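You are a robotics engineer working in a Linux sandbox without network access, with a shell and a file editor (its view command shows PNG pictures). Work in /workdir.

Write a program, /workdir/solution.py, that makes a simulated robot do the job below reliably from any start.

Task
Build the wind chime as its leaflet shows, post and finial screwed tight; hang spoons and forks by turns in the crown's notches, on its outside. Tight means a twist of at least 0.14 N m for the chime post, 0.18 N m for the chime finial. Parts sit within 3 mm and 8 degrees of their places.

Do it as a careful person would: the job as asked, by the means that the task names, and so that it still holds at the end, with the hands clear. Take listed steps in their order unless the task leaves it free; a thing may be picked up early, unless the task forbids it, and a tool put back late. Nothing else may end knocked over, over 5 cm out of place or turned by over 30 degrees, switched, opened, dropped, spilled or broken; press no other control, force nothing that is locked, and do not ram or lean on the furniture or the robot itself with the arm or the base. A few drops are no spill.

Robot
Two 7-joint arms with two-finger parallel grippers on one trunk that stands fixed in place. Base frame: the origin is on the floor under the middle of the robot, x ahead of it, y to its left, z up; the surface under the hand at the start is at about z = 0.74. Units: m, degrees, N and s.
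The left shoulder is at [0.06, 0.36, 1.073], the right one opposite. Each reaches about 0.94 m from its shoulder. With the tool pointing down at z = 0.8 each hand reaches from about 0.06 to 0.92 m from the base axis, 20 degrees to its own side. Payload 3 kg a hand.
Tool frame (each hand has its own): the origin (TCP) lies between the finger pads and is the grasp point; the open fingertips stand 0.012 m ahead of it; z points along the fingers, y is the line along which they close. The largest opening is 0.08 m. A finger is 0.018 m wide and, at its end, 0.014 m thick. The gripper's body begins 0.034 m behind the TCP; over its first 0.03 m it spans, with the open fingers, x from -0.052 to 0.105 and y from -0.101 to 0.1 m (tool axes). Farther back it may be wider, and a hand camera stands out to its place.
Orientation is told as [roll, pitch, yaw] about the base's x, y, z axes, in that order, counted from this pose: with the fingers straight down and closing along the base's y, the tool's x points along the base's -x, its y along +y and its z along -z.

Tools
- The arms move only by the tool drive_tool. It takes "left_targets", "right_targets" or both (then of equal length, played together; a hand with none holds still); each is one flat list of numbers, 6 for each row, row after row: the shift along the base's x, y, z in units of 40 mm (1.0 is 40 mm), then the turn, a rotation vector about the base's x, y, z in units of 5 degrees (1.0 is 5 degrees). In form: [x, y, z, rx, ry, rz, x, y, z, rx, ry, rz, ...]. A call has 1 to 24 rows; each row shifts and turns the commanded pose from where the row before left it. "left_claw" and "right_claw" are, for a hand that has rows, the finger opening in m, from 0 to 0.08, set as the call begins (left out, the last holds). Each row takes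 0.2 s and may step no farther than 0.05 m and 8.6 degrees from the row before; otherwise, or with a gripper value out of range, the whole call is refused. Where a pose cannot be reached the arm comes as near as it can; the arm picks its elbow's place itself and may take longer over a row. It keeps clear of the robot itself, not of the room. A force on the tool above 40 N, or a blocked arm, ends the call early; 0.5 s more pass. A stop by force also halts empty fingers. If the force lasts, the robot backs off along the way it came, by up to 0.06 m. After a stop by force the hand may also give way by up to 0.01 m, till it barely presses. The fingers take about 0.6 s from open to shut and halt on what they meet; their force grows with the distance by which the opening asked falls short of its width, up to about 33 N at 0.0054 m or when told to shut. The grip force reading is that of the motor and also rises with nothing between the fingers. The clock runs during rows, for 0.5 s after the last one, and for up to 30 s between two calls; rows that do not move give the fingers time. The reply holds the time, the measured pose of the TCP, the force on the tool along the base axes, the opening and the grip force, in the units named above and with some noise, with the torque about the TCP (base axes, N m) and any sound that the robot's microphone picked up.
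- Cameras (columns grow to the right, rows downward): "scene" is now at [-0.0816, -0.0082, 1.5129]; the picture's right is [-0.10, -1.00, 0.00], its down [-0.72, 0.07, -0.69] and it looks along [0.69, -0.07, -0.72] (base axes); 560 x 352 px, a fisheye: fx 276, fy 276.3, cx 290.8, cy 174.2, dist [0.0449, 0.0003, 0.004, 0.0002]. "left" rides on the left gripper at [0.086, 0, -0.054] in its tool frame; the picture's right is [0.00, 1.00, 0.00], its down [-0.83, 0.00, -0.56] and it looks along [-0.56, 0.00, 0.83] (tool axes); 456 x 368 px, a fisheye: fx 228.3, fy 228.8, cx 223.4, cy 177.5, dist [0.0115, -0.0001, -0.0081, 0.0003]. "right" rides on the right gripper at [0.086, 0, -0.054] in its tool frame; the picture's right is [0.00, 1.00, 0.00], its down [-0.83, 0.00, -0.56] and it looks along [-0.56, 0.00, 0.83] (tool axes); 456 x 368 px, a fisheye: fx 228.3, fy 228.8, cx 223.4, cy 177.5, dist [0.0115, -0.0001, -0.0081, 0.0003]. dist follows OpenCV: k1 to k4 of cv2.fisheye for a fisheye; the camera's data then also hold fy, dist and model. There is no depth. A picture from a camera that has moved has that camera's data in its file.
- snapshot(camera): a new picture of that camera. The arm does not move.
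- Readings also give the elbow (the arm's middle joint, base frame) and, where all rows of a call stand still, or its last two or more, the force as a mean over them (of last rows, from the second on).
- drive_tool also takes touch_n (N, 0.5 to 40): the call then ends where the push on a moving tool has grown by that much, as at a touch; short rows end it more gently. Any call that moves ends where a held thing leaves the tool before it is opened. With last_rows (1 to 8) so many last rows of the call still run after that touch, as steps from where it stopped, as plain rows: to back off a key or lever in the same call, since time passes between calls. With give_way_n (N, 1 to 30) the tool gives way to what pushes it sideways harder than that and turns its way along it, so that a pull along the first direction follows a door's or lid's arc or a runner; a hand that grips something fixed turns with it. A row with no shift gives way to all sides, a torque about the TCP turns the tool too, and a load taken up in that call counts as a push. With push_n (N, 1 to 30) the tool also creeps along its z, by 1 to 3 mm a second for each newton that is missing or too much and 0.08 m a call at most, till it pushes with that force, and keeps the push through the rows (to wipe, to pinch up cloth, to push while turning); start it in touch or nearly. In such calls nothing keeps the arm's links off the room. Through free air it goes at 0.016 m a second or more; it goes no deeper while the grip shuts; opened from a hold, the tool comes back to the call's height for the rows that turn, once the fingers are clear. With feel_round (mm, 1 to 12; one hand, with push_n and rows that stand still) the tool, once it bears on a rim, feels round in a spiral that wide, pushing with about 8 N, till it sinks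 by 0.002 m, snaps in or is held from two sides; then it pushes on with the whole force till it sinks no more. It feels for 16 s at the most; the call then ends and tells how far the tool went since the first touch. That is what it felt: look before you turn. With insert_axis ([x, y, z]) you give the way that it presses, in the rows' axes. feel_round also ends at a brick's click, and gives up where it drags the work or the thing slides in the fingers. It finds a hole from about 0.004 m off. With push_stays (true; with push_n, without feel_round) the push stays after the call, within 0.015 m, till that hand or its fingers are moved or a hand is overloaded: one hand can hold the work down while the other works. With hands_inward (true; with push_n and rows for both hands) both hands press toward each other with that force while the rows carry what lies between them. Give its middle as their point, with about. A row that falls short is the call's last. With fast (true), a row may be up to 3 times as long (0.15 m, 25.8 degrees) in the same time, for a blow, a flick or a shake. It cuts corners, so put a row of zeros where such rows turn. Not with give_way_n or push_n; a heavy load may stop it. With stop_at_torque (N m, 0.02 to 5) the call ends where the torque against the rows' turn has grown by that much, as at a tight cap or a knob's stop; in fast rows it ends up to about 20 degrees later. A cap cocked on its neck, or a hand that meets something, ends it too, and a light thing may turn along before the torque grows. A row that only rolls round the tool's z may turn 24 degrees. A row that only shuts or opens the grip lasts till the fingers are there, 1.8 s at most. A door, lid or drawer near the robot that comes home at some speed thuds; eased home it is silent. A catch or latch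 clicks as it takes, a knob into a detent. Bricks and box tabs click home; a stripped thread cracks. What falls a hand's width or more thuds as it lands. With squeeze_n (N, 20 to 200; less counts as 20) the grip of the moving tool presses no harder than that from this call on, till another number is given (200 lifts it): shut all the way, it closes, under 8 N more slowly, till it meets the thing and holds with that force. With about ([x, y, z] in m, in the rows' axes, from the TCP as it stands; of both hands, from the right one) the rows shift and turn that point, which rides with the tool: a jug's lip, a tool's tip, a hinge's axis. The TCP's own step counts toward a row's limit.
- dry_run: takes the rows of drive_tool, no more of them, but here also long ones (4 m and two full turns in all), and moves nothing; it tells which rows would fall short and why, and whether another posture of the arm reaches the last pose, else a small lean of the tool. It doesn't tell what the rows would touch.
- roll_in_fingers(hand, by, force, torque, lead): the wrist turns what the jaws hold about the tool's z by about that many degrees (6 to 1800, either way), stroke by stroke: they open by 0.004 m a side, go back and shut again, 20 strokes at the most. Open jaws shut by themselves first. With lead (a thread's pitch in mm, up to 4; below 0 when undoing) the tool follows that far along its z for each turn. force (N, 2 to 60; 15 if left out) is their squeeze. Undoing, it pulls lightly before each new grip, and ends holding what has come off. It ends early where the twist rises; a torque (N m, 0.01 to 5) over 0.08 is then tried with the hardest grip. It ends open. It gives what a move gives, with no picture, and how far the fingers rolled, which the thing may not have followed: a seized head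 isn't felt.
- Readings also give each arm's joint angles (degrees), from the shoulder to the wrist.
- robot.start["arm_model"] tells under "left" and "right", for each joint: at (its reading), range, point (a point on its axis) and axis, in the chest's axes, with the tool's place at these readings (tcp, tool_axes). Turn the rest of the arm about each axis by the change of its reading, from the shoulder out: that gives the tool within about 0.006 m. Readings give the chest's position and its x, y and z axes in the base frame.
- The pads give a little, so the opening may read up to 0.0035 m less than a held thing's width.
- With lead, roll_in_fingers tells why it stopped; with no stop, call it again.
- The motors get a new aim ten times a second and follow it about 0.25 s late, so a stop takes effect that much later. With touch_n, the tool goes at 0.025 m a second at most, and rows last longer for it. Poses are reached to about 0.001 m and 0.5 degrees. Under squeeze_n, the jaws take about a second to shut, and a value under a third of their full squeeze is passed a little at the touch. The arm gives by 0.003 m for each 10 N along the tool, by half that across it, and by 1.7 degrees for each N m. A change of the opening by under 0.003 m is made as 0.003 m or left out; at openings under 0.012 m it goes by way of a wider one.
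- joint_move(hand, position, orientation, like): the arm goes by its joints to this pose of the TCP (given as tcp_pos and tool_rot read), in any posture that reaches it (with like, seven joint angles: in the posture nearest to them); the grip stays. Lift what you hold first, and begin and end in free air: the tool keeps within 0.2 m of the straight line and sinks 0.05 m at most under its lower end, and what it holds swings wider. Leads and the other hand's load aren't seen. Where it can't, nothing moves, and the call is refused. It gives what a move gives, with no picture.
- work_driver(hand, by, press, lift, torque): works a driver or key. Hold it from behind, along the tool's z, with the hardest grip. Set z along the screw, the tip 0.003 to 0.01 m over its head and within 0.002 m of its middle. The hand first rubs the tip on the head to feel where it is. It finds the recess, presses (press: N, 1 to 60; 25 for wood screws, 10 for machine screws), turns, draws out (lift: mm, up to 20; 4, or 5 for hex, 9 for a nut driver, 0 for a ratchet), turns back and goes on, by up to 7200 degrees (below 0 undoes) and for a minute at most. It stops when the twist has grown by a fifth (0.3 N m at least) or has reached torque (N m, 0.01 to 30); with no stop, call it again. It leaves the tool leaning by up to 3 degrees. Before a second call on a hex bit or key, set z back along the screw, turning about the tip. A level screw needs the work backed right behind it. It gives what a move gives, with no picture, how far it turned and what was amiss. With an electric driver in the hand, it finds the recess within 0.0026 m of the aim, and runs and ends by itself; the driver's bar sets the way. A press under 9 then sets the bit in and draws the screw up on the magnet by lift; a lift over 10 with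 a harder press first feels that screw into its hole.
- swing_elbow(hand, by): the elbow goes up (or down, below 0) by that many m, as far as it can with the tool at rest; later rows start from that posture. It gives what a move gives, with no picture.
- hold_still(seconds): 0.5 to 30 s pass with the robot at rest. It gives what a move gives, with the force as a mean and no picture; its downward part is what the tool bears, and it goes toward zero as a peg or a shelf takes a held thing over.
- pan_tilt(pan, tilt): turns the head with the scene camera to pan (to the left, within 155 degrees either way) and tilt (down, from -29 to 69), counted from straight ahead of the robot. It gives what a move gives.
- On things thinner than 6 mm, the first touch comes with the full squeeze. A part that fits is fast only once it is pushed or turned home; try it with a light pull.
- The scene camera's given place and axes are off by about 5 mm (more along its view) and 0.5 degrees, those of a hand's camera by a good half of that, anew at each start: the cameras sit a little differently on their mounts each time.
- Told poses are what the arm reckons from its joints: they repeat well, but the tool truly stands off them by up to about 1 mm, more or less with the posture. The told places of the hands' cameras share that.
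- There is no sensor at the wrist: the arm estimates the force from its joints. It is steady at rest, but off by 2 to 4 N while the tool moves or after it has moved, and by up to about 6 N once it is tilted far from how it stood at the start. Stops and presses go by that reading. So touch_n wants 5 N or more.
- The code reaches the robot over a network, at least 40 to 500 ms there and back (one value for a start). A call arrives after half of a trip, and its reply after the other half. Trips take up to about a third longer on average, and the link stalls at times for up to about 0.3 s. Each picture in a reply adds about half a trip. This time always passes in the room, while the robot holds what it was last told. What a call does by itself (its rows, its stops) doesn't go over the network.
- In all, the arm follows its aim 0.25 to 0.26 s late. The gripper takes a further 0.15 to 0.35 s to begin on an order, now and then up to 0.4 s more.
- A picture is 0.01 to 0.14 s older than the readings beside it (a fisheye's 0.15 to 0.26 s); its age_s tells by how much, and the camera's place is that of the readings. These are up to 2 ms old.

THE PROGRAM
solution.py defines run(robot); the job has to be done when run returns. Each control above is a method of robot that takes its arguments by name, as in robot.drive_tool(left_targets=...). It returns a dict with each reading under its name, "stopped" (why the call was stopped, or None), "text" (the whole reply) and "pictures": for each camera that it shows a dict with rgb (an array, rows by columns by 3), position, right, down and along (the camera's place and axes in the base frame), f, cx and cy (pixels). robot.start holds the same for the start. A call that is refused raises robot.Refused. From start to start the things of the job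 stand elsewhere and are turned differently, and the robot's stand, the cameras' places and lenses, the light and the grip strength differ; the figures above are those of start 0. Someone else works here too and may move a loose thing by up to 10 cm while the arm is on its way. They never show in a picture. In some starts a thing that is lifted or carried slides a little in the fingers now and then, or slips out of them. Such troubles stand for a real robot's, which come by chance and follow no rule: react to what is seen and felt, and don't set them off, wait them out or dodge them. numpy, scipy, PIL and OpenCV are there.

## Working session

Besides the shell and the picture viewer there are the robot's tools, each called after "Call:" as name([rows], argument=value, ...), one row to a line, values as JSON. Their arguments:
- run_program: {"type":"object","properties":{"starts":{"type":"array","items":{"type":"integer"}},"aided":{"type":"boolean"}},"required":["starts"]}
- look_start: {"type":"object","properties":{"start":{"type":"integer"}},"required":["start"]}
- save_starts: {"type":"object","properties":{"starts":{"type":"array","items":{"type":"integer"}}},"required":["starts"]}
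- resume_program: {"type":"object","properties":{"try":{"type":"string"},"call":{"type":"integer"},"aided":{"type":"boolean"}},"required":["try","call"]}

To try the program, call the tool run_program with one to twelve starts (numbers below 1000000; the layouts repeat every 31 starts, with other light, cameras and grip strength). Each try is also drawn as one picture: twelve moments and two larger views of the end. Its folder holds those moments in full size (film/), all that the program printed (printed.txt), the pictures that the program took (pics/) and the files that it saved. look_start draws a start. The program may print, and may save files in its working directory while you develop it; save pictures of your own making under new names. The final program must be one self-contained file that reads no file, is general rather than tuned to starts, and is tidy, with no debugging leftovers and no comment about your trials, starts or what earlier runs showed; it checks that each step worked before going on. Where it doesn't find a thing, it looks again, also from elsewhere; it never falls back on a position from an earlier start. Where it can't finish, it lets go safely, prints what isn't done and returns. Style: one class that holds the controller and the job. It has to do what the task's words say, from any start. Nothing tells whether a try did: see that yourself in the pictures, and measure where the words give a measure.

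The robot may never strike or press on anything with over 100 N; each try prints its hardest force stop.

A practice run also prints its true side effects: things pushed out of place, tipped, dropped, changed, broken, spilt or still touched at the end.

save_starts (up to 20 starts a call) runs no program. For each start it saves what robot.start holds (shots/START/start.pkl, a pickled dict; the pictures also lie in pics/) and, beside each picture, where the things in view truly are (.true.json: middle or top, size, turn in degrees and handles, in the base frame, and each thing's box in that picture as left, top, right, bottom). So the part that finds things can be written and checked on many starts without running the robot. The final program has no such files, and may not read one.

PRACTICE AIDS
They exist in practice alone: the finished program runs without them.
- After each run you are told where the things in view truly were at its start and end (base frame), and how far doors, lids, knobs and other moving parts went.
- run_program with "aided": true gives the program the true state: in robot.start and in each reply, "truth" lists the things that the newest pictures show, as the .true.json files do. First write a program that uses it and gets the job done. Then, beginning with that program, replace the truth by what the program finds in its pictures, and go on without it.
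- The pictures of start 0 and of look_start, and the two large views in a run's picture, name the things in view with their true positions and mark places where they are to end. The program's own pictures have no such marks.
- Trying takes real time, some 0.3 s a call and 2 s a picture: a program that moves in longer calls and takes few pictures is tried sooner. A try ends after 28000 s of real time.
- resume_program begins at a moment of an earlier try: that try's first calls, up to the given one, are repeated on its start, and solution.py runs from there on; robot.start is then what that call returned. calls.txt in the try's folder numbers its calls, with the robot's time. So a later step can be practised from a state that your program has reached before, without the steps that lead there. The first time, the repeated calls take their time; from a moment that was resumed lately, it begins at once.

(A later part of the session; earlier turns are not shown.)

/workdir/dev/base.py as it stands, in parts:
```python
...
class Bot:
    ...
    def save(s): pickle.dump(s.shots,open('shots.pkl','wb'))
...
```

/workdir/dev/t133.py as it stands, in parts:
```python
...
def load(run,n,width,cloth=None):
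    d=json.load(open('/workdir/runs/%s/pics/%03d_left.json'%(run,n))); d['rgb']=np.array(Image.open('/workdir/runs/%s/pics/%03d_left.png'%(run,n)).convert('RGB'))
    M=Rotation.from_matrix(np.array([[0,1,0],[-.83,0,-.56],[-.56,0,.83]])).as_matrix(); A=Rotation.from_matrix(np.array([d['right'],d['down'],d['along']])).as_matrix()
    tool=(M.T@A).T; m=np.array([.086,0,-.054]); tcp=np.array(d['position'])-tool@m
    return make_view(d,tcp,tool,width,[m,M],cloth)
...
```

Call:
run_program(starts=[115,116,117,118,119,120,121,122,123,124])

```text
start 115: the program ran to its end; ended at 1756 s after 850 calls; force stops 0; side effects: none; picture: runs/054_start115/film.png
truly, at the start (base frame, m): chime foot middle [0.752, -0.071, 0.757], turned -12.0 degrees; clapper disc middle [0.601, 0.369, 0.748], turned 161.0 degrees; copper tube middle [0.773, 0.259, 0.783], turned -87.0 degrees; chime bead middle [0.693, 0.347, 0.75], turned -13.0 degrees; copper crown middle [0.804, 0.135, 0.757], turned -87.0 degrees; chime bead middle [0.664, 0.275, 0.758], turned -31.0 degrees; chime dome middle [0.675, 0.104, 0.761], turned -87.0 degrees; chime spoon middle [0.688, -0.299, 0.831], turned -73.0 degrees; chime fork middle [0.772, -0.303, 0.831], turned -73.0 degrees; chime spoon middle [0.703, -0.351, 0.831], turned -73.0 degrees; chime fork middle [0.788, -0.355, 0.831], turned -73.0 degrees; chime spoon middle [0.719, -0.402, 0.831], turned -73.0 degrees; chime fork middle [0.804, -0.406, 0.831], turned -73.0 degrees; chime spoon middle [0.734, -0.454, 0.831], turned -73.0 degrees; chime fork middle [0.819, -0.458, 0.831], turned -73.0 degrees; chime post middle [0.843, 0.262, 0.864], turned -87.0 degrees
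truly, at the end (base frame, m): chime foot middle [0.608, -0.048, 0.757], turned -23.0 degrees; clapper disc middle [0.608, -0.048, 0.82], turned 48.0 degrees; copper tube middle [0.608, -0.048, 0.863], turned 171.0 degrees; chime bead middle [0.608, -0.048, 0.908], turned 2.0 degrees; copper crown middle [0.608, -0.048, 0.927], turned -103.0 degrees; chime bead middle [0.608, -0.048, 0.946], turned 22.0 degrees; chime dome middle [0.608, -0.047, 0.969], turned -59.0 degrees; chime spoon middle [0.571, 0.012, 0.884], turned -148.0 degrees; chime fork middle [0.624, 0.021, 0.884], turned 167.0 degrees; chime spoon middle [0.549, -0.085, 0.884], turned -58.0 degrees; chime fork middle [0.541, -0.033, 0.884], turned -104.0 degrees; chime spoon middle [0.645, -0.108, 0.884], turned 32.0 degrees; chime fork middle [0.592, -0.117, 0.884], turned -12.0 degrees; chime spoon middle [0.668, -0.01, 0.884], turned 122.0 degrees; chime fork middle [0.677, -0.064, 0.884], turned 78.0 degrees; chime post middle [0.608, -0.048, 0.878], turned -136.0 degrees

start 116: the program ran to its end; ended at 1793 s after 895 calls; force stops 0; side effects: none; picture: runs/054_start116/film.png
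truly, at the start (base frame, m): chime foot middle [0.695, -0.183, 0.757], turned -55.0 degrees; clapper disc middle [0.639, 0.274, 0.748], turned 9.0 degrees; copper tube middle [0.775, 0.165, 0.783], turned -90.0 degrees; chime bead middle [0.712, 0.189, 0.758], turned 20.0 degrees; copper crown middle [0.8, 0.04, 0.757], turned -90.0 degrees; chime bead middle [0.562, 0.112, 0.75], turned 158.0 degrees; chime dome middle [0.596, 0.051, 0.761], turned 95.0 degrees; chime spoon middle [0.712, -0.338, 0.831], turned -101.0 degrees; chime fork middle [0.785, -0.382, 0.831], turned -101.0 degrees; chime spoon middle [0.701, -0.391, 0.831], turned -101.0 degrees; chime fork middle [0.774, -0.434, 0.831], turned -101.0 degrees; chime spoon middle [0.69, -0.444, 0.831], turned -101.0 degrees; chime fork middle [0.763, -0.487, 0.831], turned -101.0 degrees; chime spoon middle [0.68, -0.497, 0.831], turned -101.0 degrees; chime fork middle [0.752, -0.54, 0.831], turned -101.0 degrees; chime post middle [0.845, 0.165, 0.864], turned -90.0 degrees
truly, at the end (base frame, m): chime foot middle [0.614, -0.134, 0.757], turned -91.0 degrees; clapper disc middle [0.614, -0.134, 0.82], turned -94.0 degrees; copper tube middle [0.614, -0.134, 0.863], turned 172.0 degrees; chime bead middle [0.614, -0.134, 0.908], turned -28.0 degrees; copper crown middle [0.613, -0.134, 0.927], turned -111.0 degrees; chime bead middle [0.614, -0.134, 0.946], turned 122.0 degrees; chime dome middle [0.614, -0.134, 0.969], turned 68.0 degrees; chime spoon middle [0.585, -0.071, 0.884], turned -154.0 degrees; chime fork middle [0.639, -0.07, 0.884], turned 159.0 degrees; chime spoon middle [0.55, -0.163, 0.884], turned -66.0 degrees; chime fork middle [0.549, -0.11, 0.884], turned -111.0 degrees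; chime spoon middle [0.642, -0.198, 0.884], turned 24.0 degrees; chime fork middle [0.588, -0.2, 0.884], turned -21.0 degrees; chime spoon middle [0.678, -0.105, 0.884], turned 114.0 degrees; chime fork middle [0.679, -0.158, 0.884], turned 70.0 degrees; chime post middle [0.614, -0.134, 0.878], turned -151.0 degrees

start 117: the program ran to its end; ended at 1574 s after 742 calls; force stops 0; side effects: none; picture: runs/054_start117/film.png
truly, at the start (base frame, m): chime foot middle [0.788, -0.085, 0.757], turned 127.0 degrees; clapper disc middle [0.691, 0.221, 0.756], turned -143.0 degrees; copper tube middle [0.825, 0.265, 0.783], turned -90.0 degrees; chime bead middle [0.764, 0.361, 0.75], turned 59.0 degrees; copper crown middle [0.85, 0.14, 0.757], turned -90.0 degrees; chime bead middle [0.666, 0.127, 0.758], turned -116.0 degrees; chime dome middle [0.692, 0.382, 0.753], turned 150.0 degrees; chime spoon middle [0.671, -0.266, 0.831], turned -74.0 degrees; chime fork middle [0.755, -0.27, 0.831], turned -74.0 degrees; chime spoon middle [0.686, -0.317, 0.831], turned -74.0 degrees; chime fork middle [0.771, -0.322, 0.831], turned -74.0 degrees; chime spoon middle [0.701, -0.369, 0.831], turned -74.0 degrees; chime fork middle [0.786, -0.373, 0.831], turned -74.0 degrees; chime spoon middle [0.716, -0.421, 0.831], turned -74.0 degrees; chime fork middle [0.801, -0.425, 0.831], turned -74.0 degrees; chime post middle [0.895, 0.265, 0.864], turned -90.0 degrees
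truly, at the end (base frame, m): chime foot middle [0.65, -0.049, 0.757], turned 87.0 degrees; clapper disc middle [0.65, -0.049, 0.82], turned 139.0 degrees; copper tube middle [0.65, -0.049, 0.863], turned -175.0 degrees; chime bead middle [0.65, -0.049, 0.908], turned 47.0 degrees; copper crown middle [0.65, -0.049, 0.927], turned -102.0 degrees; chime bead middle [0.651, -0.049, 0.946], turned -1.0 degrees; chime dome middle [0.651, -0.049, 0.969], turned 123.0 degrees; chime spoon middle [0.612, 0.01, 0.884], turned -147.0 degrees; chime fork middle [0.665, 0.019, 0.884], turned 168.0 degrees; chime spoon middle [0.592, -0.087, 0.884], turned -57.0 degrees; chime fork middle [0.581, -0.035, 0.884], turned -102.0 degrees; chime spoon middle [0.688, -0.108, 0.884], turned 33.0 degrees; chime fork middle [0.635, -0.117, 0.884], turned -12.0 degrees; chime spoon middle [0.709, -0.01, 0.884], turned 124.0 degrees; chime fork middle [0.719, -0.063, 0.884], turned 78.0 degrees; chime post middle [0.65, -0.049, 0.878], turned -164.0 degrees

start 118: the program ran to its end; ended at 2665 s after 1087 calls; force stops 0; side effects: none; picture: runs/054_start118/film.png
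truly, at the start (base frame, m): chime foot middle [0.824, -0.085, 0.757], turned -128.0 degrees; clapper disc middle [0.6, 0.336, 0.753], turned 51.0 degrees; copper tube middle [0.775, 0.265, 0.783], turned -90.0 degrees; chime bead middle [0.691, 0.367, 0.75], turned -118.0 degrees; copper crown middle [0.8, 0.14, 0.757], turned -90.0 degrees; chime bead middle [0.6, 0.234, 0.758], turned 2.0 degrees; chime dome middle [0.677, 0.189, 0.761], turned -8.0 degrees; chime spoon middle [0.663, -0.264, 0.831], turned -91.0 degrees; chime fork middle [0.742, -0.293, 0.831], turned -91.0 degrees; chime spoon middle [0.662, -0.318, 0.831], turned -91.0 degrees; chime fork middle [0.741, -0.347, 0.831], turned -91.0 degrees; chime spoon middle [0.661, -0.372, 0.831], turned -91.0 degrees; chime fork middle [0.741, -0.401, 0.831], turned -91.0 degrees; chime spoon middle [0.66, -0.426, 0.831], turned -91.0 degrees; chime fork middle [0.74, -0.455, 0.831], turned -91.0 degrees; chime post middle [0.845, 0.265, 0.864], turned -90.0 degrees
truly, at the end (base frame, m): chime foot middle [0.607, -0.029, 0.757], turned 176.0 degrees; clapper disc middle [0.607, -0.029, 0.82], turned 2.0 degrees; copper tube middle [0.607, -0.029, 0.863], turned -179.0 degrees; chime bead middle [0.607, -0.029, 0.908], turned -155.0 degrees; copper crown middle [0.607, -0.029, 0.927], turned -105.0 degrees; chime bead middle [0.607, -0.029, 0.946], turned -30.0 degrees; chime dome middle [0.607, -0.029, 0.969], turned -28.0 degrees; chime spoon middle [0.541, -0.012, 0.884], turned -105.0 degrees; chime fork middle [0.743, -0.295, 0.831], turned -91.0 degrees; chime spoon middle [0.59, -0.098, 0.884], turned -12.0 degrees; chime fork middle [0.742, -0.349, 0.831], turned -91.0 degrees; chime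 spoon middle [0.675, -0.047, 0.884], turned 75.0 degrees; chime fork middle [0.741, -0.403, 0.831], turned -90.0 degrees; chime spoon middle [0.874, -0.039, 0.745], turned 179.0 degrees; chime fork middle [0.741, -0.457, 0.831], turned -91.0 degrees; chime post middle [0.607, -0.029, 0.878], turned -166.0 degrees
Trouble: the spoon 1 slipped out of the fingers
Trouble: the spoon 1 slipped out of the fingers
Trouble: the spoon 1 slipped out of the fingers
Trouble: the spoon 4 slipped out of the fingers
Trouble: the spoon 4 slipped out of the fingers
Trouble: the spoon 4 is out of reach
Trouble: the spoon 4 is out of reach
Trouble: the spoon 4 is out of reach
Trouble: the spoon 4 is out of reach
Trouble: the spoon 4 is out of reach
Not done: hang spoon 4, hang fork 1, hang fork 2, hang fork 3, hang fork 4, put back the rack, take the hand clear

start 119: the program ran to its end; ended at 2309 s after 1106 calls; force stops 0; side effects: none; picture: runs/054_start119/film.png
truly, at the start (base frame, m): chime foot middle [0.827, -0.117, 0.757], turned 28.0 degrees; clapper disc middle [0.568, 0.126, 0.754], turned 71.0 degrees; copper tube middle [0.775, 0.215, 0.783], turned -90.0 degrees; chime bead middle [0.613, 0.31, 0.75], turned 87.0 degrees; copper crown middle [0.8, 0.09, 0.757], turned -90.0 degrees; chime bead middle [0.71, 0.301, 0.75], turned 82.0 degrees; chime dome middle [0.67, 0.065, 0.761], turned -90.0 degrees; chime spoon middle [0.695, -0.305, 0.831], turned -104.0 degrees; chime fork middle [0.766, -0.351, 0.831], turned -104.0 degrees; chime spoon middle [0.682, -0.357, 0.831], turned -104.0 degrees; chime fork middle [0.753, -0.404, 0.831], turned -104.0 degrees; chime spoon middle [0.669, -0.41, 0.831], turned -104.0 degrees; chime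 fork middle [0.74, -0.456, 0.831], turned -104.0 degrees; chime spoon middle [0.656, -0.462, 0.831], turned -104.0 degrees; chime fork middle [0.727, -0.509, 0.831], turned -104.0 degrees; chime post middle [0.845, 0.215, 0.864], turned -90.0 degrees
truly, at the end (base frame, m): chime foot middle [0.625, -0.085, 0.757], turned 6.0 degrees; clapper disc middle [0.625, -0.086, 0.82], turned 44.0 degrees; copper tube middle [0.625, -0.086, 0.863], turned 179.0 degrees; chime bead middle [0.625, -0.086, 0.946], turned 90.0 degrees; copper crown middle [0.625, -0.085, 0.927], turned -107.0 degrees; chime bead middle [0.625, -0.085, 0.908], turned 107.0 degrees; chime dome middle [0.625, -0.085, 0.969], turned -51.0 degrees; chime spoon middle [0.592, -0.024, 0.884], turned -153.0 degrees; chime fork middle [0.645, -0.018, 0.884], turned 163.0 degrees; chime spoon middle [0.564, -0.119, 0.884], turned -62.0 degrees; chime fork middle [0.558, -0.065, 0.884], turned -107.0 degrees; chime spoon middle [0.659, -0.147, 0.884], turned 28.0 degrees; chime fork middle [0.606, -0.152, 0.884], turned -17.0 degrees; chime spoon middle [0.686, -0.053, 0.884], turned 118.0 degrees; chime fork middle [0.693, -0.105, 0.884], turned 73.0 degrees; chime post middle [0.625, -0.085, 0.878], turned -126.0 degrees
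Trouble: the finial slipped out of the fingers

start 120: the program ran to its end; ended at 2035 s after 939 calls; force stops 0; side effects: none; picture: runs/054_start120/film.png
truly, at the start (base frame, m): chime foot middle [0.754, -0.06, 0.757], turned 161.0 degrees; clapper disc middle [0.64, 0.245, 0.756], turned -90.0 degrees; copper tube middle [0.775, 0.265, 0.783], turned -90.0 degrees; chime bead middle [0.662, 0.38, 0.75], turned -165.0 degrees; copper crown middle [0.8, 0.14, 0.757], turned -90.0 degrees; chime bead middle [0.566, 0.158, 0.75], turned -105.0 degrees; chime dome middle [0.67, 0.115, 0.761], turned -90.0 degrees; chime spoon middle [0.698, -0.265, 0.831], turned -115.0 degrees; chime fork middle [0.759, -0.324, 0.831], turned -115.0 degrees; chime spoon middle [0.675, -0.314, 0.831], turned -115.0 degrees; chime fork middle [0.736, -0.373, 0.831], turned -115.0 degrees; chime spoon middle [0.653, -0.363, 0.831], turned -115.0 degrees; chime fork middle [0.714, -0.422, 0.831], turned -115.0 degrees; chime spoon middle [0.63, -0.412, 0.831], turned -115.0 degrees; chime fork middle [0.691, -0.471, 0.831], turned -115.0 degrees; chime post middle [0.845, 0.265, 0.864], turned -90.0 degrees
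truly, at the end (base frame, m): chime foot middle [0.626, -0.029, 0.757], turned 152.0 degrees; clapper disc middle [0.626, -0.029, 0.82], turned -176.0 degrees; copper tube middle [0.625, -0.03, 0.863], turned -177.0 degrees; chime bead middle [0.626, -0.029, 0.908], turned 157.0 degrees; copper crown middle [0.625, -0.029, 0.927], turned -103.0 degrees; chime bead middle [0.625, -0.029, 0.946], turned -130.0 degrees; chime dome middle [0.626, -0.029, 0.969], turned -35.0 degrees; chime spoon middle [0.589, 0.029, 0.884], turned -149.0 degrees; chime fork middle [0.642, 0.038, 0.884], turned 166.0 degrees; chime spoon middle [0.566, -0.066, 0.884], turned -58.0 degrees; chime fork middle [0.557, -0.014, 0.884], turned -103.0 degrees; chime spoon middle [0.662, -0.088, 0.884], turned 32.0 degrees; chime fork middle [0.609, -0.097, 0.884], turned -13.0 degrees; chime spoon middle [0.686, 0.008, 0.884], turned 123.0 degrees; chime fork middle [0.693, -0.044, 0.884], turned 78.0 degrees; chime post middle [0.626, -0.029, 0.878], turned -133.0 degrees
Trouble: the spoon 1 slipped out of the fingers

start 121: the program ran to its end; ended at 1666 s after 825 calls; force stops 0; side effects: none; picture: runs/054_start121/film.png
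truly, at the start (base frame, m): chime foot middle [0.739, -0.074, 0.757], turned -112.0 degrees; clapper disc middle [0.616, 0.303, 0.756], turned 30.0 degrees; copper tube middle [0.771, 0.274, 0.783], turned -86.0 degrees; chime bead middle [0.618, 0.207, 0.758], turned -87.0 degrees; copper crown middle [0.803, 0.151, 0.757], turned -86.0 degrees; chime bead middle [0.59, 0.129, 0.758], turned -77.0 degrees; chime dome middle [0.675, 0.118, 0.761], turned -86.0 degrees; chime spoon middle [0.691, -0.246, 0.831], turned -99.0 degrees; chime fork middle [0.765, -0.287, 0.831], turned -99.0 degrees; chime spoon middle [0.682, -0.3, 0.831], turned -99.0 degrees; chime fork middle [0.756, -0.341, 0.831], turned -99.0 degrees; chime spoon middle [0.673, -0.353, 0.831], turned -99.0 degrees; chime fork middle [0.747, -0.394, 0.831], turned -99.0 degrees; chime spoon middle [0.664, -0.406, 0.831], turned -99.0 degrees; chime fork middle [0.738, -0.447, 0.831], turned -99.0 degrees; chime post middle [0.841, 0.279, 0.864], turned -86.0 degrees
truly, at the end (base frame, m): chime foot middle [0.606, -0.037, 0.757], turned -151.0 degrees; clapper disc middle [0.606, -0.036, 0.82], turned -89.0 degrees; copper tube middle [0.606, -0.037, 0.863], turned 177.0 degrees; chime bead middle [0.606, -0.037, 0.908], turned -109.0 degrees; copper crown middle [0.606, -0.036, 0.927], turned -105.0 degrees; chime bead middle [0.606, -0.037, 0.946], turned -31.0 degrees; chime dome middle [0.606, -0.037, 0.969], turned -43.0 degrees; chime spoon middle [0.539, -0.019, 0.884], turned -104.0 degrees; chime fork middle [0.57, 0.024, 0.884], turned -151.0 degrees; chime spoon middle [0.589, -0.105, 0.884], turned -16.0 degrees; chime fork middle [0.546, -0.072, 0.884], turned -61.0 degrees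; chime spoon middle [0.674, -0.054, 0.884], turned 75.0 degrees; chime fork middle [0.641, -0.097, 0.884], turned 30.0 degrees; chime spoon middle [0.624, 0.031, 0.884], turned 166.0 degrees; chime fork middle [0.667, -0.001, 0.884], turned 119.0 degrees; chime post middle [0.606, -0.037, 0.878], turned -165.0 degrees

start 122: the program ran to its end; ended at 5327 s after 2625 calls; force stops 0; side effects: none; picture: runs/054_start122/film.png
truly, at the start (base frame, m): chime foot middle [0.831, -0.165, 0.757], turned 163.0 degrees; clapper disc middle [0.64, 0.145, 0.756], turned -90.0 degrees; copper tube middle [0.775, 0.165, 0.783], turned -90.0 degrees; chime bead middle [0.648, 0.27, 0.75], turned 180.0 degrees; copper crown middle [0.8, 0.04, 0.757], turned -90.0 degrees; chime bead middle [0.597, 0.001, 0.758], turned 74.0 degrees; chime dome middle [0.67, 0.015, 0.761], turned -90.0 degrees; chime spoon middle [0.768, -0.311, 0.831], turned -112.0 degrees; chime fork middle [0.832, -0.367, 0.831], turned -112.0 degrees; chime spoon middle [0.748, -0.361, 0.831], turned -112.0 degrees; chime fork middle [0.811, -0.417, 0.831], turned -112.0 degrees; chime spoon middle [0.727, -0.411, 0.831], turned -112.0 degrees; chime fork middle [0.79, -0.467, 0.831], turned -112.0 degrees; chime spoon middle [0.706, -0.461, 0.831], turned -112.0 degrees; chime fork middle [0.77, -0.517, 0.831], turned -112.0 degrees; chime post middle [0.845, 0.165, 0.864], turned -90.0 degrees
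truly, at the end (base frame, m): chime foot middle [0.604, -0.14, 0.757], turned 158.0 degrees; clapper disc middle [0.603, -0.14, 0.82], turned 175.0 degrees; copper tube middle [0.604, -0.14, 0.863], turned -169.0 degrees; chime bead middle [0.648, 0.27, 0.75], turned 180.0 degrees; copper crown middle [0.708, -0.032, 0.762], turned -18.0 degrees; chime bead middle [0.603, -0.14, 0.908], turned 74.0 degrees; chime dome middle [0.67, 0.016, 0.761], turned -90.0 degrees; chime spoon middle [0.765, -0.312, 0.831], turned -112.0 degrees; chime fork middle [0.829, -0.368, 0.831], turned -112.0 degrees; chime spoon middle [0.745, -0.362, 0.831], turned -112.0 degrees; chime fork middle [0.809, -0.418, 0.831], turned -112.0 degrees; chime spoon middle [0.725, -0.412, 0.831], turned -112.0 degrees; chime fork middle [0.789, -0.468, 0.831], turned -112.0 degrees; chime spoon middle [0.705, -0.462, 0.831], turned -112.0 degrees; chime fork middle [0.769, -0.518, 0.831], turned -112.0 degrees; chime post middle [0.604, -0.14, 0.878], turned -112.0 degrees
Trouble: the crown slipped out of the fingers
Trouble: the crown could not be grasped
Trouble: the crown could not be grasped
Trouble: the crown could not be grasped
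Trouble: the crown could not be grasped
Trouble: the crown could not be grasped
Trouble: the crown could not be grasped
Not done: put on the crown, put on the bead 2, put on the dome, screw on the finial, find the notches, hang spoon 1, hang spoon 2, hang spoon 3, hang spoon 4, hang fork 1, hang fork 2, hang fork 3, hang fork 4, put back the rack, take the hand clear

start 123: the program ran to its end; ended at 1722 s after 855 calls; force stops 0; side effects: none; picture: runs/054_start123/film.png
truly, at the start (base frame, m): chime foot middle [0.8, -0.095, 0.757], turned 173.0 degrees; clapper disc middle [0.599, 0.272, 0.756], turned 167.0 degrees; copper tube middle [0.775, 0.265, 0.783], turned -90.0 degrees; chime bead middle [0.605, 0.14, 0.758], turned 155.0 degrees; copper crown middle [0.8, 0.14, 0.757], turned -90.0 degrees; chime bead middle [0.708, 0.318, 0.75], turned -87.0 degrees; chime dome middle [0.67, 0.115, 0.761], turned -90.0 degrees; chime spoon middle [0.689, -0.25, 0.831], turned -109.0 degrees; chime fork middle [0.756, -0.302, 0.831], turned -109.0 degrees; chime spoon middle [0.672, -0.301, 0.831], turned -109.0 degrees; chime fork middle [0.738, -0.354, 0.831], turned -109.0 degrees; chime spoon middle [0.654, -0.352, 0.831], turned -109.0 degrees; chime fork middle [0.721, -0.405, 0.831], turned -109.0 degrees; chime spoon middle [0.637, -0.403, 0.831], turned -109.0 degrees; chime fork middle [0.704, -0.456, 0.831], turned -109.0 degrees; chime post middle [0.845, 0.265, 0.864], turned -90.0 degrees
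truly, at the end (base frame, m): chime foot middle [0.628, -0.032, 0.757], turned 129.0 degrees; clapper disc middle [0.629, -0.032, 0.82], turned 48.0 degrees; copper tube middle [0.629, -0.033, 0.863], turned -179.0 degrees; chime bead middle [0.628, -0.032, 0.946], turned 142.0 degrees; copper crown middle [0.628, -0.033, 0.927], turned -103.0 degrees; chime bead middle [0.628, -0.033, 0.908], turned -110.0 degrees; chime dome middle [0.629, -0.033, 0.969], turned -34.0 degrees; chime spoon middle [0.591, 0.026, 0.884], turned -148.0 degrees; chime fork middle [0.643, 0.035, 0.884], turned 167.0 degrees; chime spoon middle [0.57, -0.07, 0.884], turned -58.0 degrees; chime fork middle [0.56, -0.017, 0.884], turned -102.0 degrees; chime spoon middle [0.667, -0.092, 0.884], turned 32.0 degrees; chime fork middle [0.613, -0.101, 0.884], turned -13.0 degrees; chime spoon middle [0.688, 0.004, 0.884], turned 121.0 degrees; chime fork middle [0.697, -0.048, 0.884], turned 77.0 degrees; chime post middle [0.628, -0.032, 0.878], turned -153.0 degrees

start 124: the program ran to its end; ended at 1916 s after 792 calls; force stops 0; side effects: none; picture: runs/054_start124/film.png
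truly, at the start (base frame, m): chime foot middle [0.718, -0.135, 0.757], turned 70.0 degrees; clapper disc middle [0.64, 0.195, 0.756], turned -90.0 degrees; copper tube middle [0.775, 0.215, 0.783], turned -90.0 degrees; chime bead middle [0.646, 0.282, 0.75], turned -10.0 degrees; copper crown middle [0.8, 0.09, 0.757], turned -90.0 degrees; chime bead middle [0.667, 0.327, 0.75], turned 177.0 degrees; chime dome middle [0.67, 0.065, 0.761], turned -90.0 degrees; chime spoon middle [0.702, -0.295, 0.831], turned -85.0 degrees; chime fork middle [0.784, -0.316, 0.831], turned -85.0 degrees; chime spoon middle [0.707, -0.349, 0.831], turned -85.0 degrees; chime fork middle [0.789, -0.37, 0.831], turned -85.0 degrees; chime spoon middle [0.711, -0.403, 0.831], turned -85.0 degrees; chime fork middle [0.794, -0.424, 0.831], turned -85.0 degrees; chime spoon middle [0.716, -0.457, 0.831], turned -85.0 degrees; chime fork middle [0.798, -0.478, 0.831], turned -85.0 degrees; chime post middle [0.845, 0.215, 0.864], turned -90.0 degrees
truly, at the end (base frame, m): chime foot middle [0.6, -0.086, 0.757], turned 20.0 degrees; clapper disc middle [0.601, -0.085, 0.82], turned 178.0 degrees; copper tube middle [0.601, -0.086, 0.863], turned 178.0 degrees; chime bead middle [0.601, -0.086, 0.946], turned 35.0 degrees; copper crown middle [0.601, -0.086, 0.927], turned -108.0 degrees; chime bead middle [0.601, -0.086, 0.908], turned 106.0 degrees; chime dome middle [0.601, -0.086, 0.969], turned -154.0 degrees; chime spoon middle [0.534, -0.064, 0.884], turned -108.0 degrees; chime fork middle [0.568, -0.024, 0.884], turned -153.0 degrees; chime spoon middle [0.58, -0.153, 0.884], turned -18.0 degrees; chime fork middle [0.539, -0.118, 0.884], turned -62.0 degrees; chime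 spoon middle [0.668, -0.108, 0.884], turned 72.0 degrees; chime fork middle [0.633, -0.149, 0.884], turned 26.0 degrees; chime spoon middle [0.621, -0.021, 0.884], turned 162.0 degrees; chime fork middle [0.663, -0.053, 0.884], turned 117.0 degrees; chime post middle [0.6, -0.086, 0.878], turned -174.0 degrees
```

```bash
cd /workdir
python - <<'E'
import json,glob,os,numpy as np
for s,lo,hi in ((122,385,520),(118,1010,2000)):
    fs=sorted(glob.glob('runs/054_start%d/pics/*.json'%s),key=lambda f:int(os.path.basename(f).split('_')[0]))
    o=[]
    for f in fs:
        n=int(os.path.basename(f).split('_')[0]); d=json.load(open(f))
        if lo<n<hi: o.append('%d%s(%.2f,%.2f,%.2f)'%(n,os.path.basename(f).split('_')[1][0],*d['position']))
    print(s,' '.join(o))
E
```

```text
122 396l(0.50,-0.05,1.12) 399l(0.47,-0.08,1.12) 401l(0.55,0.01,1.13) 404l(0.77,-0.01,0.88) 406l(0.69,0.03,0.88) 408l(0.65,-0.05,0.88) 412l(0.56,-0.01,1.05) 414l(0.62,0.10,1.05) 420l(0.41,0.33,1.08) 423l(0.41,0.10,1.05) 426l(0.57,0.20,1.13) 430l(0.77,-0.01,0.88) 432l(0.69,0.03,0.88) 435l(0.65,-0.05,0.88) 438l(0.56,-0.01,1.06) 440l(0.62,0.09,1.06) 446l(0.41,0.33,1.07) 449l(0.41,0.10,1.06) 452l(0.56,0.20,1.13) 456l(0.78,-0.02,0.88) 460l(0.69,0.02,0.89) 463l(0.65,-0.06,0.88) 466l(0.56,-0.02,1.06) 469l(0.62,0.09,1.05) 475l(0.41,0.33,1.07) 478l(0.41,0.10,1.06) 481l(0.57,0.20,1.13) 486l(0.78,-0.02,0.88) 489l(0.69,0.02,0.89) 492l(0.65,-0.06,0.88) 495l(0.56,-0.01,1.07) 498l(0.62,0.09,1.06) 504l(0.41,0.33,1.08) 507l(0.41,0.10,1.05) 510l(0.56,0.20,1.12) 515l(0.78,-0.02,0.88) 518l(0.69,0.02,0.89)
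118 1012r(0.72,-0.05,0.97) 1015r(0.70,-0.39,0.96) 1019r(0.61,-0.38,0.96) 1021r(0.62,-0.29,0.96) 1026r(0.78,-0.35,0.96) 1028r(0.69,-0.35,0.96) 1031r(0.69,-0.26,0.98) 1038r(0.65,0.14,1.04) 1043r(0.56,-0.43,0.99) 1046r(0.86,-0.11,1.02) 1048r(0.74,-0.15,1.02) 1050r(0.71,-0.06,1.02) 1055r(0.86,-0.10,0.91) 1058r(0.74,-0.14,0.99) 1061r(0.72,-0.04,0.97) 1068r(0.65,0.14,1.04) 1073r(0.56,-0.43,0.99) 1076r(0.86,-0.11,1.02) 1078r(0.74,-0.15,1.02) 1080r(0.71,-0.05,1.02) 1084r(0.86,-0.10,0.91) 1088r(0.74,-0.14,0.99) 1091r(0.72,-0.04,0.97) 1098r(0.65,0.14,1.04) 1103r(0.56,-0.43,0.99) 1107r(0.86,-0.10,1.03) 1109r(0.74,-0.14,1.02) 1111r(0.71,-0.05,1.02) 1115r(0.86,-0.10,0.91) 1119r(0.74,-0.14,0.99) 1122r(0.72,-0.04,0.97) 1129r(0.65,0.14,1.04) 1134r(0.56,-0.43,0.99) 1137r(0.86,-0.11,1.03) 1139r(0.74,-0.15,1.02) 1141r(0.71,-0.06,1.03) 1145r(0.86,-0.10,0.91) 1149r(0.74,-0.14,0.99) 1152r(0.72,-0.04,0.97)
```

View /workdir/runs/054_start122/film.png

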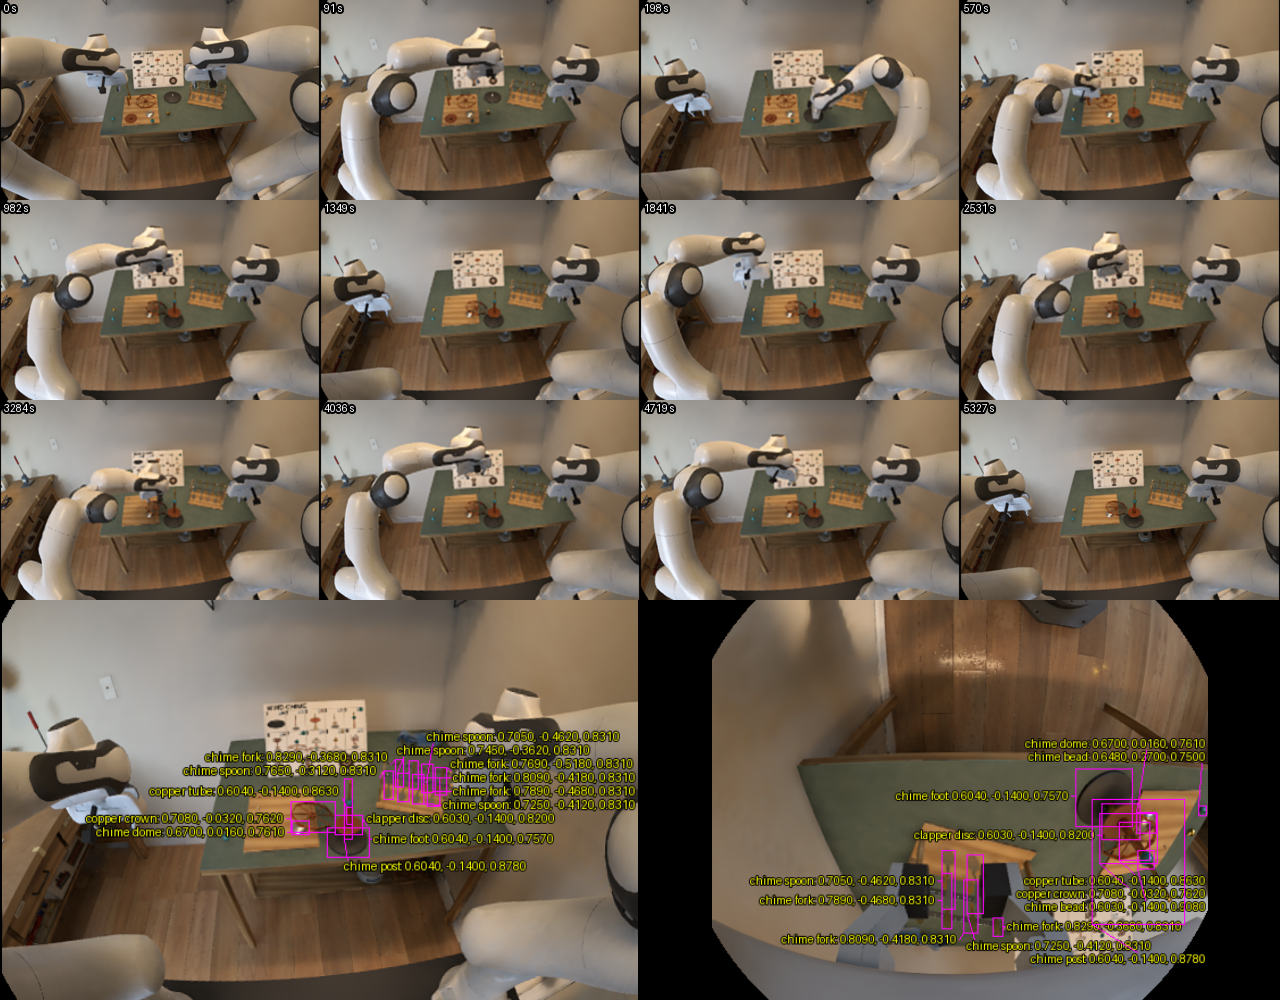

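View /workdir/runs/054_start118/film.png

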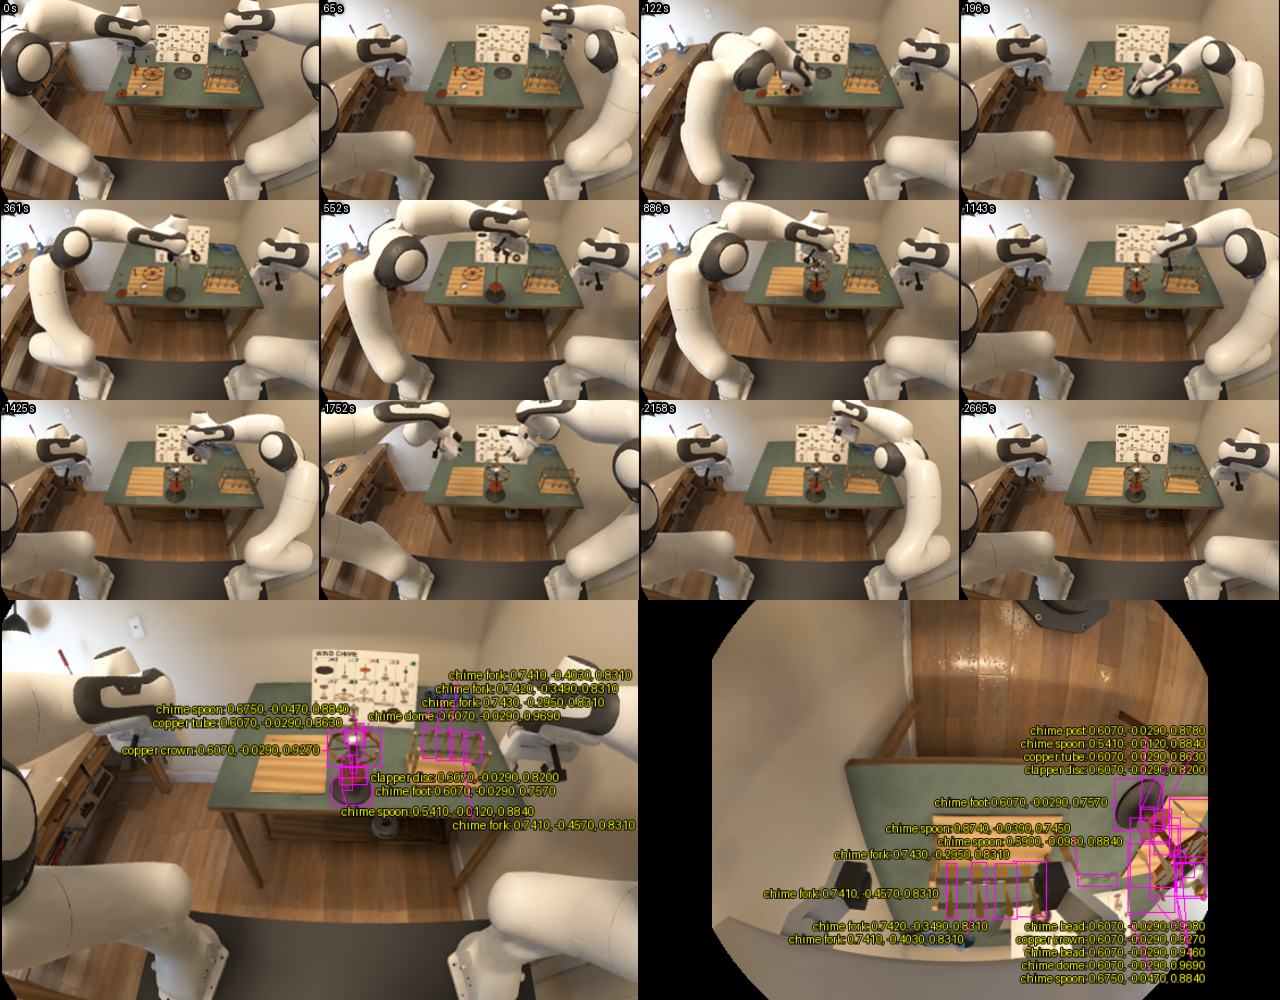

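```bash
cd /workdir; python - <<E
from PIL import Image, ImageDraw
o=Image.new('RGB',(456*3,368*2))
for i,f in enumerate(('122/pics/404_left','122/pics/406_left','122/pics/408_left','118/pics/1055_right','118/pics/1058_right','118/pics/1061_right')):
    im=Image.open('runs/054_start%s.png'%f).rotate(180); ImageDraw.Draw(im).text((3,3),f,fill=(255,255,0)); o.paste(im,(456*(i%3),368*(i//3)))
o.save('tmp/a.png')
E
python - <<'E'
import json,glob,os,numpy as np
for s,lo,hi in ((122,355,398),(118,930,1012)):
    fs=sorted(glob.glob('/workdir/runs/054_start%d/pics/*.json'%s),key=lambda f:int(os.path.basename(f).split('_')[0]))
    print(s,' '.join('%d%s(%.2f,%.2f,%.2f)'%(int(os.path.basename(f).split('_')[0]),os.path.basename(f).split('_')[1][0],*json.load(open(f))['position']) for f in fs if lo<int(os.path.basename(f).split('_')[0])<hi))
E
```

```text
122 356l(0.50,-0.12,1.09) 357l(0.50,-0.12,1.09) 368l(0.50,-0.05,1.08) 371l(0.71,0.08,0.88) 373l(0.71,0.08,0.84) 375l(0.71,0.08,0.81) 382l(0.68,0.05,0.86) 385l(0.57,-0.04,1.08) 396l(0.50,-0.05,1.12)
118 939r(0.65,0.14,1.04) 944r(0.56,-0.43,0.99) 947r(0.69,-0.19,1.02) 950r(0.60,-0.22,1.03) 953r(0.58,-0.13,1.02) 957r(0.78,-0.16,0.97) 960r(0.69,-0.18,1.02) 963r(0.67,-0.09,0.96) 988r(0.65,0.14,1.04) 993r(0.56,-0.43,0.99) 996r(0.79,-0.16,1.02) 998r(0.70,-0.19,1.02) 1000r(0.67,-0.10,1.02) 1005r(0.86,-0.10,0.91) 1009r(0.75,-0.14,0.99)
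```

View /workdir/tmp/a.png

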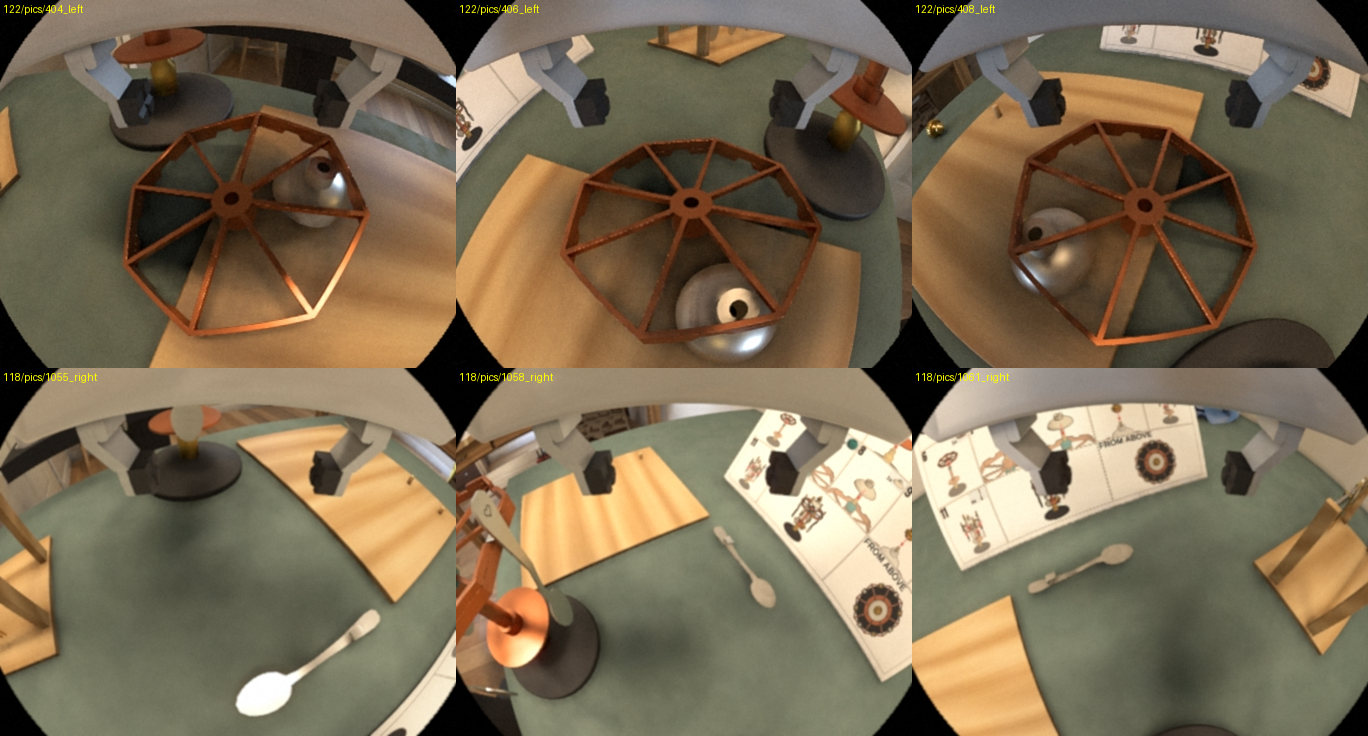

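```bash
cd /workdir
python - <<'E'
import json,glob,os
for s in (122,118):
    fs=sorted(glob.glob('/workdir/runs/054_start%d/pics/*.json'%s),key=lambda f:int(os.path.basename(f).split('_')[0]))
    print(s,' '.join('%d%s(%.2f,%.2f,%.2f)'%(int(os.path.basename(f).split('_')[0]),os.path.basename(f).split('_')[1][0],*json.load(open(f))['position']) for f in fs if 0<int(os.path.basename(f).split('_')[0])<175))
E
sed -n 350,372p runs/054_start122/calls.txt | awk '{printf "%s%s ",$1,substr($4,1,1)}'; echo;  grep -n joint runs/054_start122/calls.txt | sed -n 8,14p | cut -d: -f2 | tr '\n' ' '; echo; grep joint runs/054_start118/calls.txt | tail -9 | tr '\n' ' '; cat dev/ed.py | head -30
```

```text
122 13l(0.41,0.33,1.08) 16l(0.41,0.10,1.06) 20l(0.56,0.20,1.13) 23l(0.62,0.42,1.10) 25l(0.62,-0.02,1.10) 34r(0.39,-0.40,1.06) 37r(0.58,-0.36,1.13) 41r(0.39,-0.20,1.05) 45r(0.62,-0.44,1.09) 48r(0.62,-0.05,1.09) 57l(0.72,-0.10,0.85) 60l(0.64,-0.04,0.85) 62l(0.59,-0.12,0.85) 66l(0.57,-0.11,0.88) 68l(0.57,-0.11,0.84) 71l(0.57,-0.11,0.81) 94r(0.77,-0.10,0.88) 98r(0.73,-0.19,0.88) 102r(0.81,-0.25,0.89) 107r(0.68,-0.20,0.88) 110r(0.82,-0.26,0.89) 112r(0.82,-0.26,0.85) 115r(0.82,-0.26,0.82) 127r(0.59,-0.23,0.89) 137l(0.64,-0.06,0.88) 139l(0.54,-0.08,0.88) 141l(0.53,-0.18,0.88) 146l(0.49,-0.03,0.83) 153l(0.75,0.19,1.06) 155l(0.75,0.19,1.02) 157l(0.75,0.19,0.99) 167l(0.65,0.08,1.03) 170l(0.57,-0.03,1.04) 173l(0.50,-0.11,1.04) 174l(0.50,-0.11,1.04)
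118 13l(0.41,0.33,1.08) 16l(0.41,0.10,1.06) 20l(0.56,0.20,1.13) 23l(0.62,0.41,1.10) 25l(0.62,-0.02,1.10) 34r(0.39,-0.40,1.05) 38r(0.59,-0.36,1.13) 41r(0.39,-0.20,1.05) 45r(0.62,-0.44,1.09) 48r(0.62,-0.04,1.10) 56l(0.66,0.12,0.86) 59l(0.58,0.15,0.86) 61l(0.54,0.06,0.86) 65l(0.53,0.13,0.89) 67l(0.53,0.13,0.85) 70l(0.53,0.13,0.82) 94r(0.74,-0.03,0.88) 96r(0.72,-0.12,0.88) 99r(0.80,-0.18,0.88) 103r(0.68,-0.14,0.85) 107r(0.77,-0.17,0.87) 109r(0.77,-0.17,0.83) 111r(0.77,-0.17,0.80) 124r(0.56,-0.11,0.87) 131l(0.63,0.05,0.88) 134l(0.54,0.02,0.88) 136l(0.54,-0.08,0.88) 140l(0.48,0.06,0.83) 147l(0.75,0.28,1.08) 149l(0.75,0.28,1.03) 152l(0.75,0.28,1.00) 161l(0.65,0.17,1.03) 164l(0.56,0.07,1.05) 166l(0.50,-0.02,1.05) 167l(0.50,-0.02,1.05)
350d 351s 352d 353d 354s 355d 356s 357d 358d 359s 360d 361s 362d 363s 364d 365d 366s 367d 368s 369d 370d 371j 372d 
122 245.4 s joint_move 160 379.7 s joint_move 348 753.3 s joint_move 371 799.0 s joint_move 396 848.6 s joint_move 424 905.6 s joint_move 452 962.0 s joint_move 
802 1930.4 s joint_move 871 2054.6 s joint_move 902 2152.7 s joint_move 919 2225.1 s joint_move 968 2360.7 s joint_move 997 2435.3 s joint_move 1027 2511.9 s joint_move 1057 2588.4 s joint_move 1087 2664.8 s joint_move import re,glob
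def _p(path): return glob.glob('/workdir/src/'+path.replace('.py','')+'*.py')[0]
def sub(path, old, new):
    path=_p(path); s=open(path).read(); assert s.count(old)==1,(path,s.count(old),old[:70]); open(path,'w').write(s.replace(old,new))
def method(path, name, new):
    """replace a whole method (or function) by name"""
    path=_p(path); s=open(path).read()
    m=re.search(r'^( *)def %s\(' % name, s, re.M); ind=m.group(1)
    e=re.compile(r'^(?: {0,%d})\S' % len(ind), re.M).search(s, s.index('\n', m.start())+1)
    end=e.start() if e else len(s)
    tail=s[m.start():end]; blanks=tail[len(tail.rstrip('\n')):]
    open(path,'w').write(s[:m.start()]+(new.strip('\n')+blanks if new.strip() else '')+s[end:])
def rep(f,a,b,n=1):
    p=_p(f); s=open(p).read(); assert s.count(a)==n,(f,a[:60],s.count(a)); open(p,'w').write(s.replace(a,b))
```

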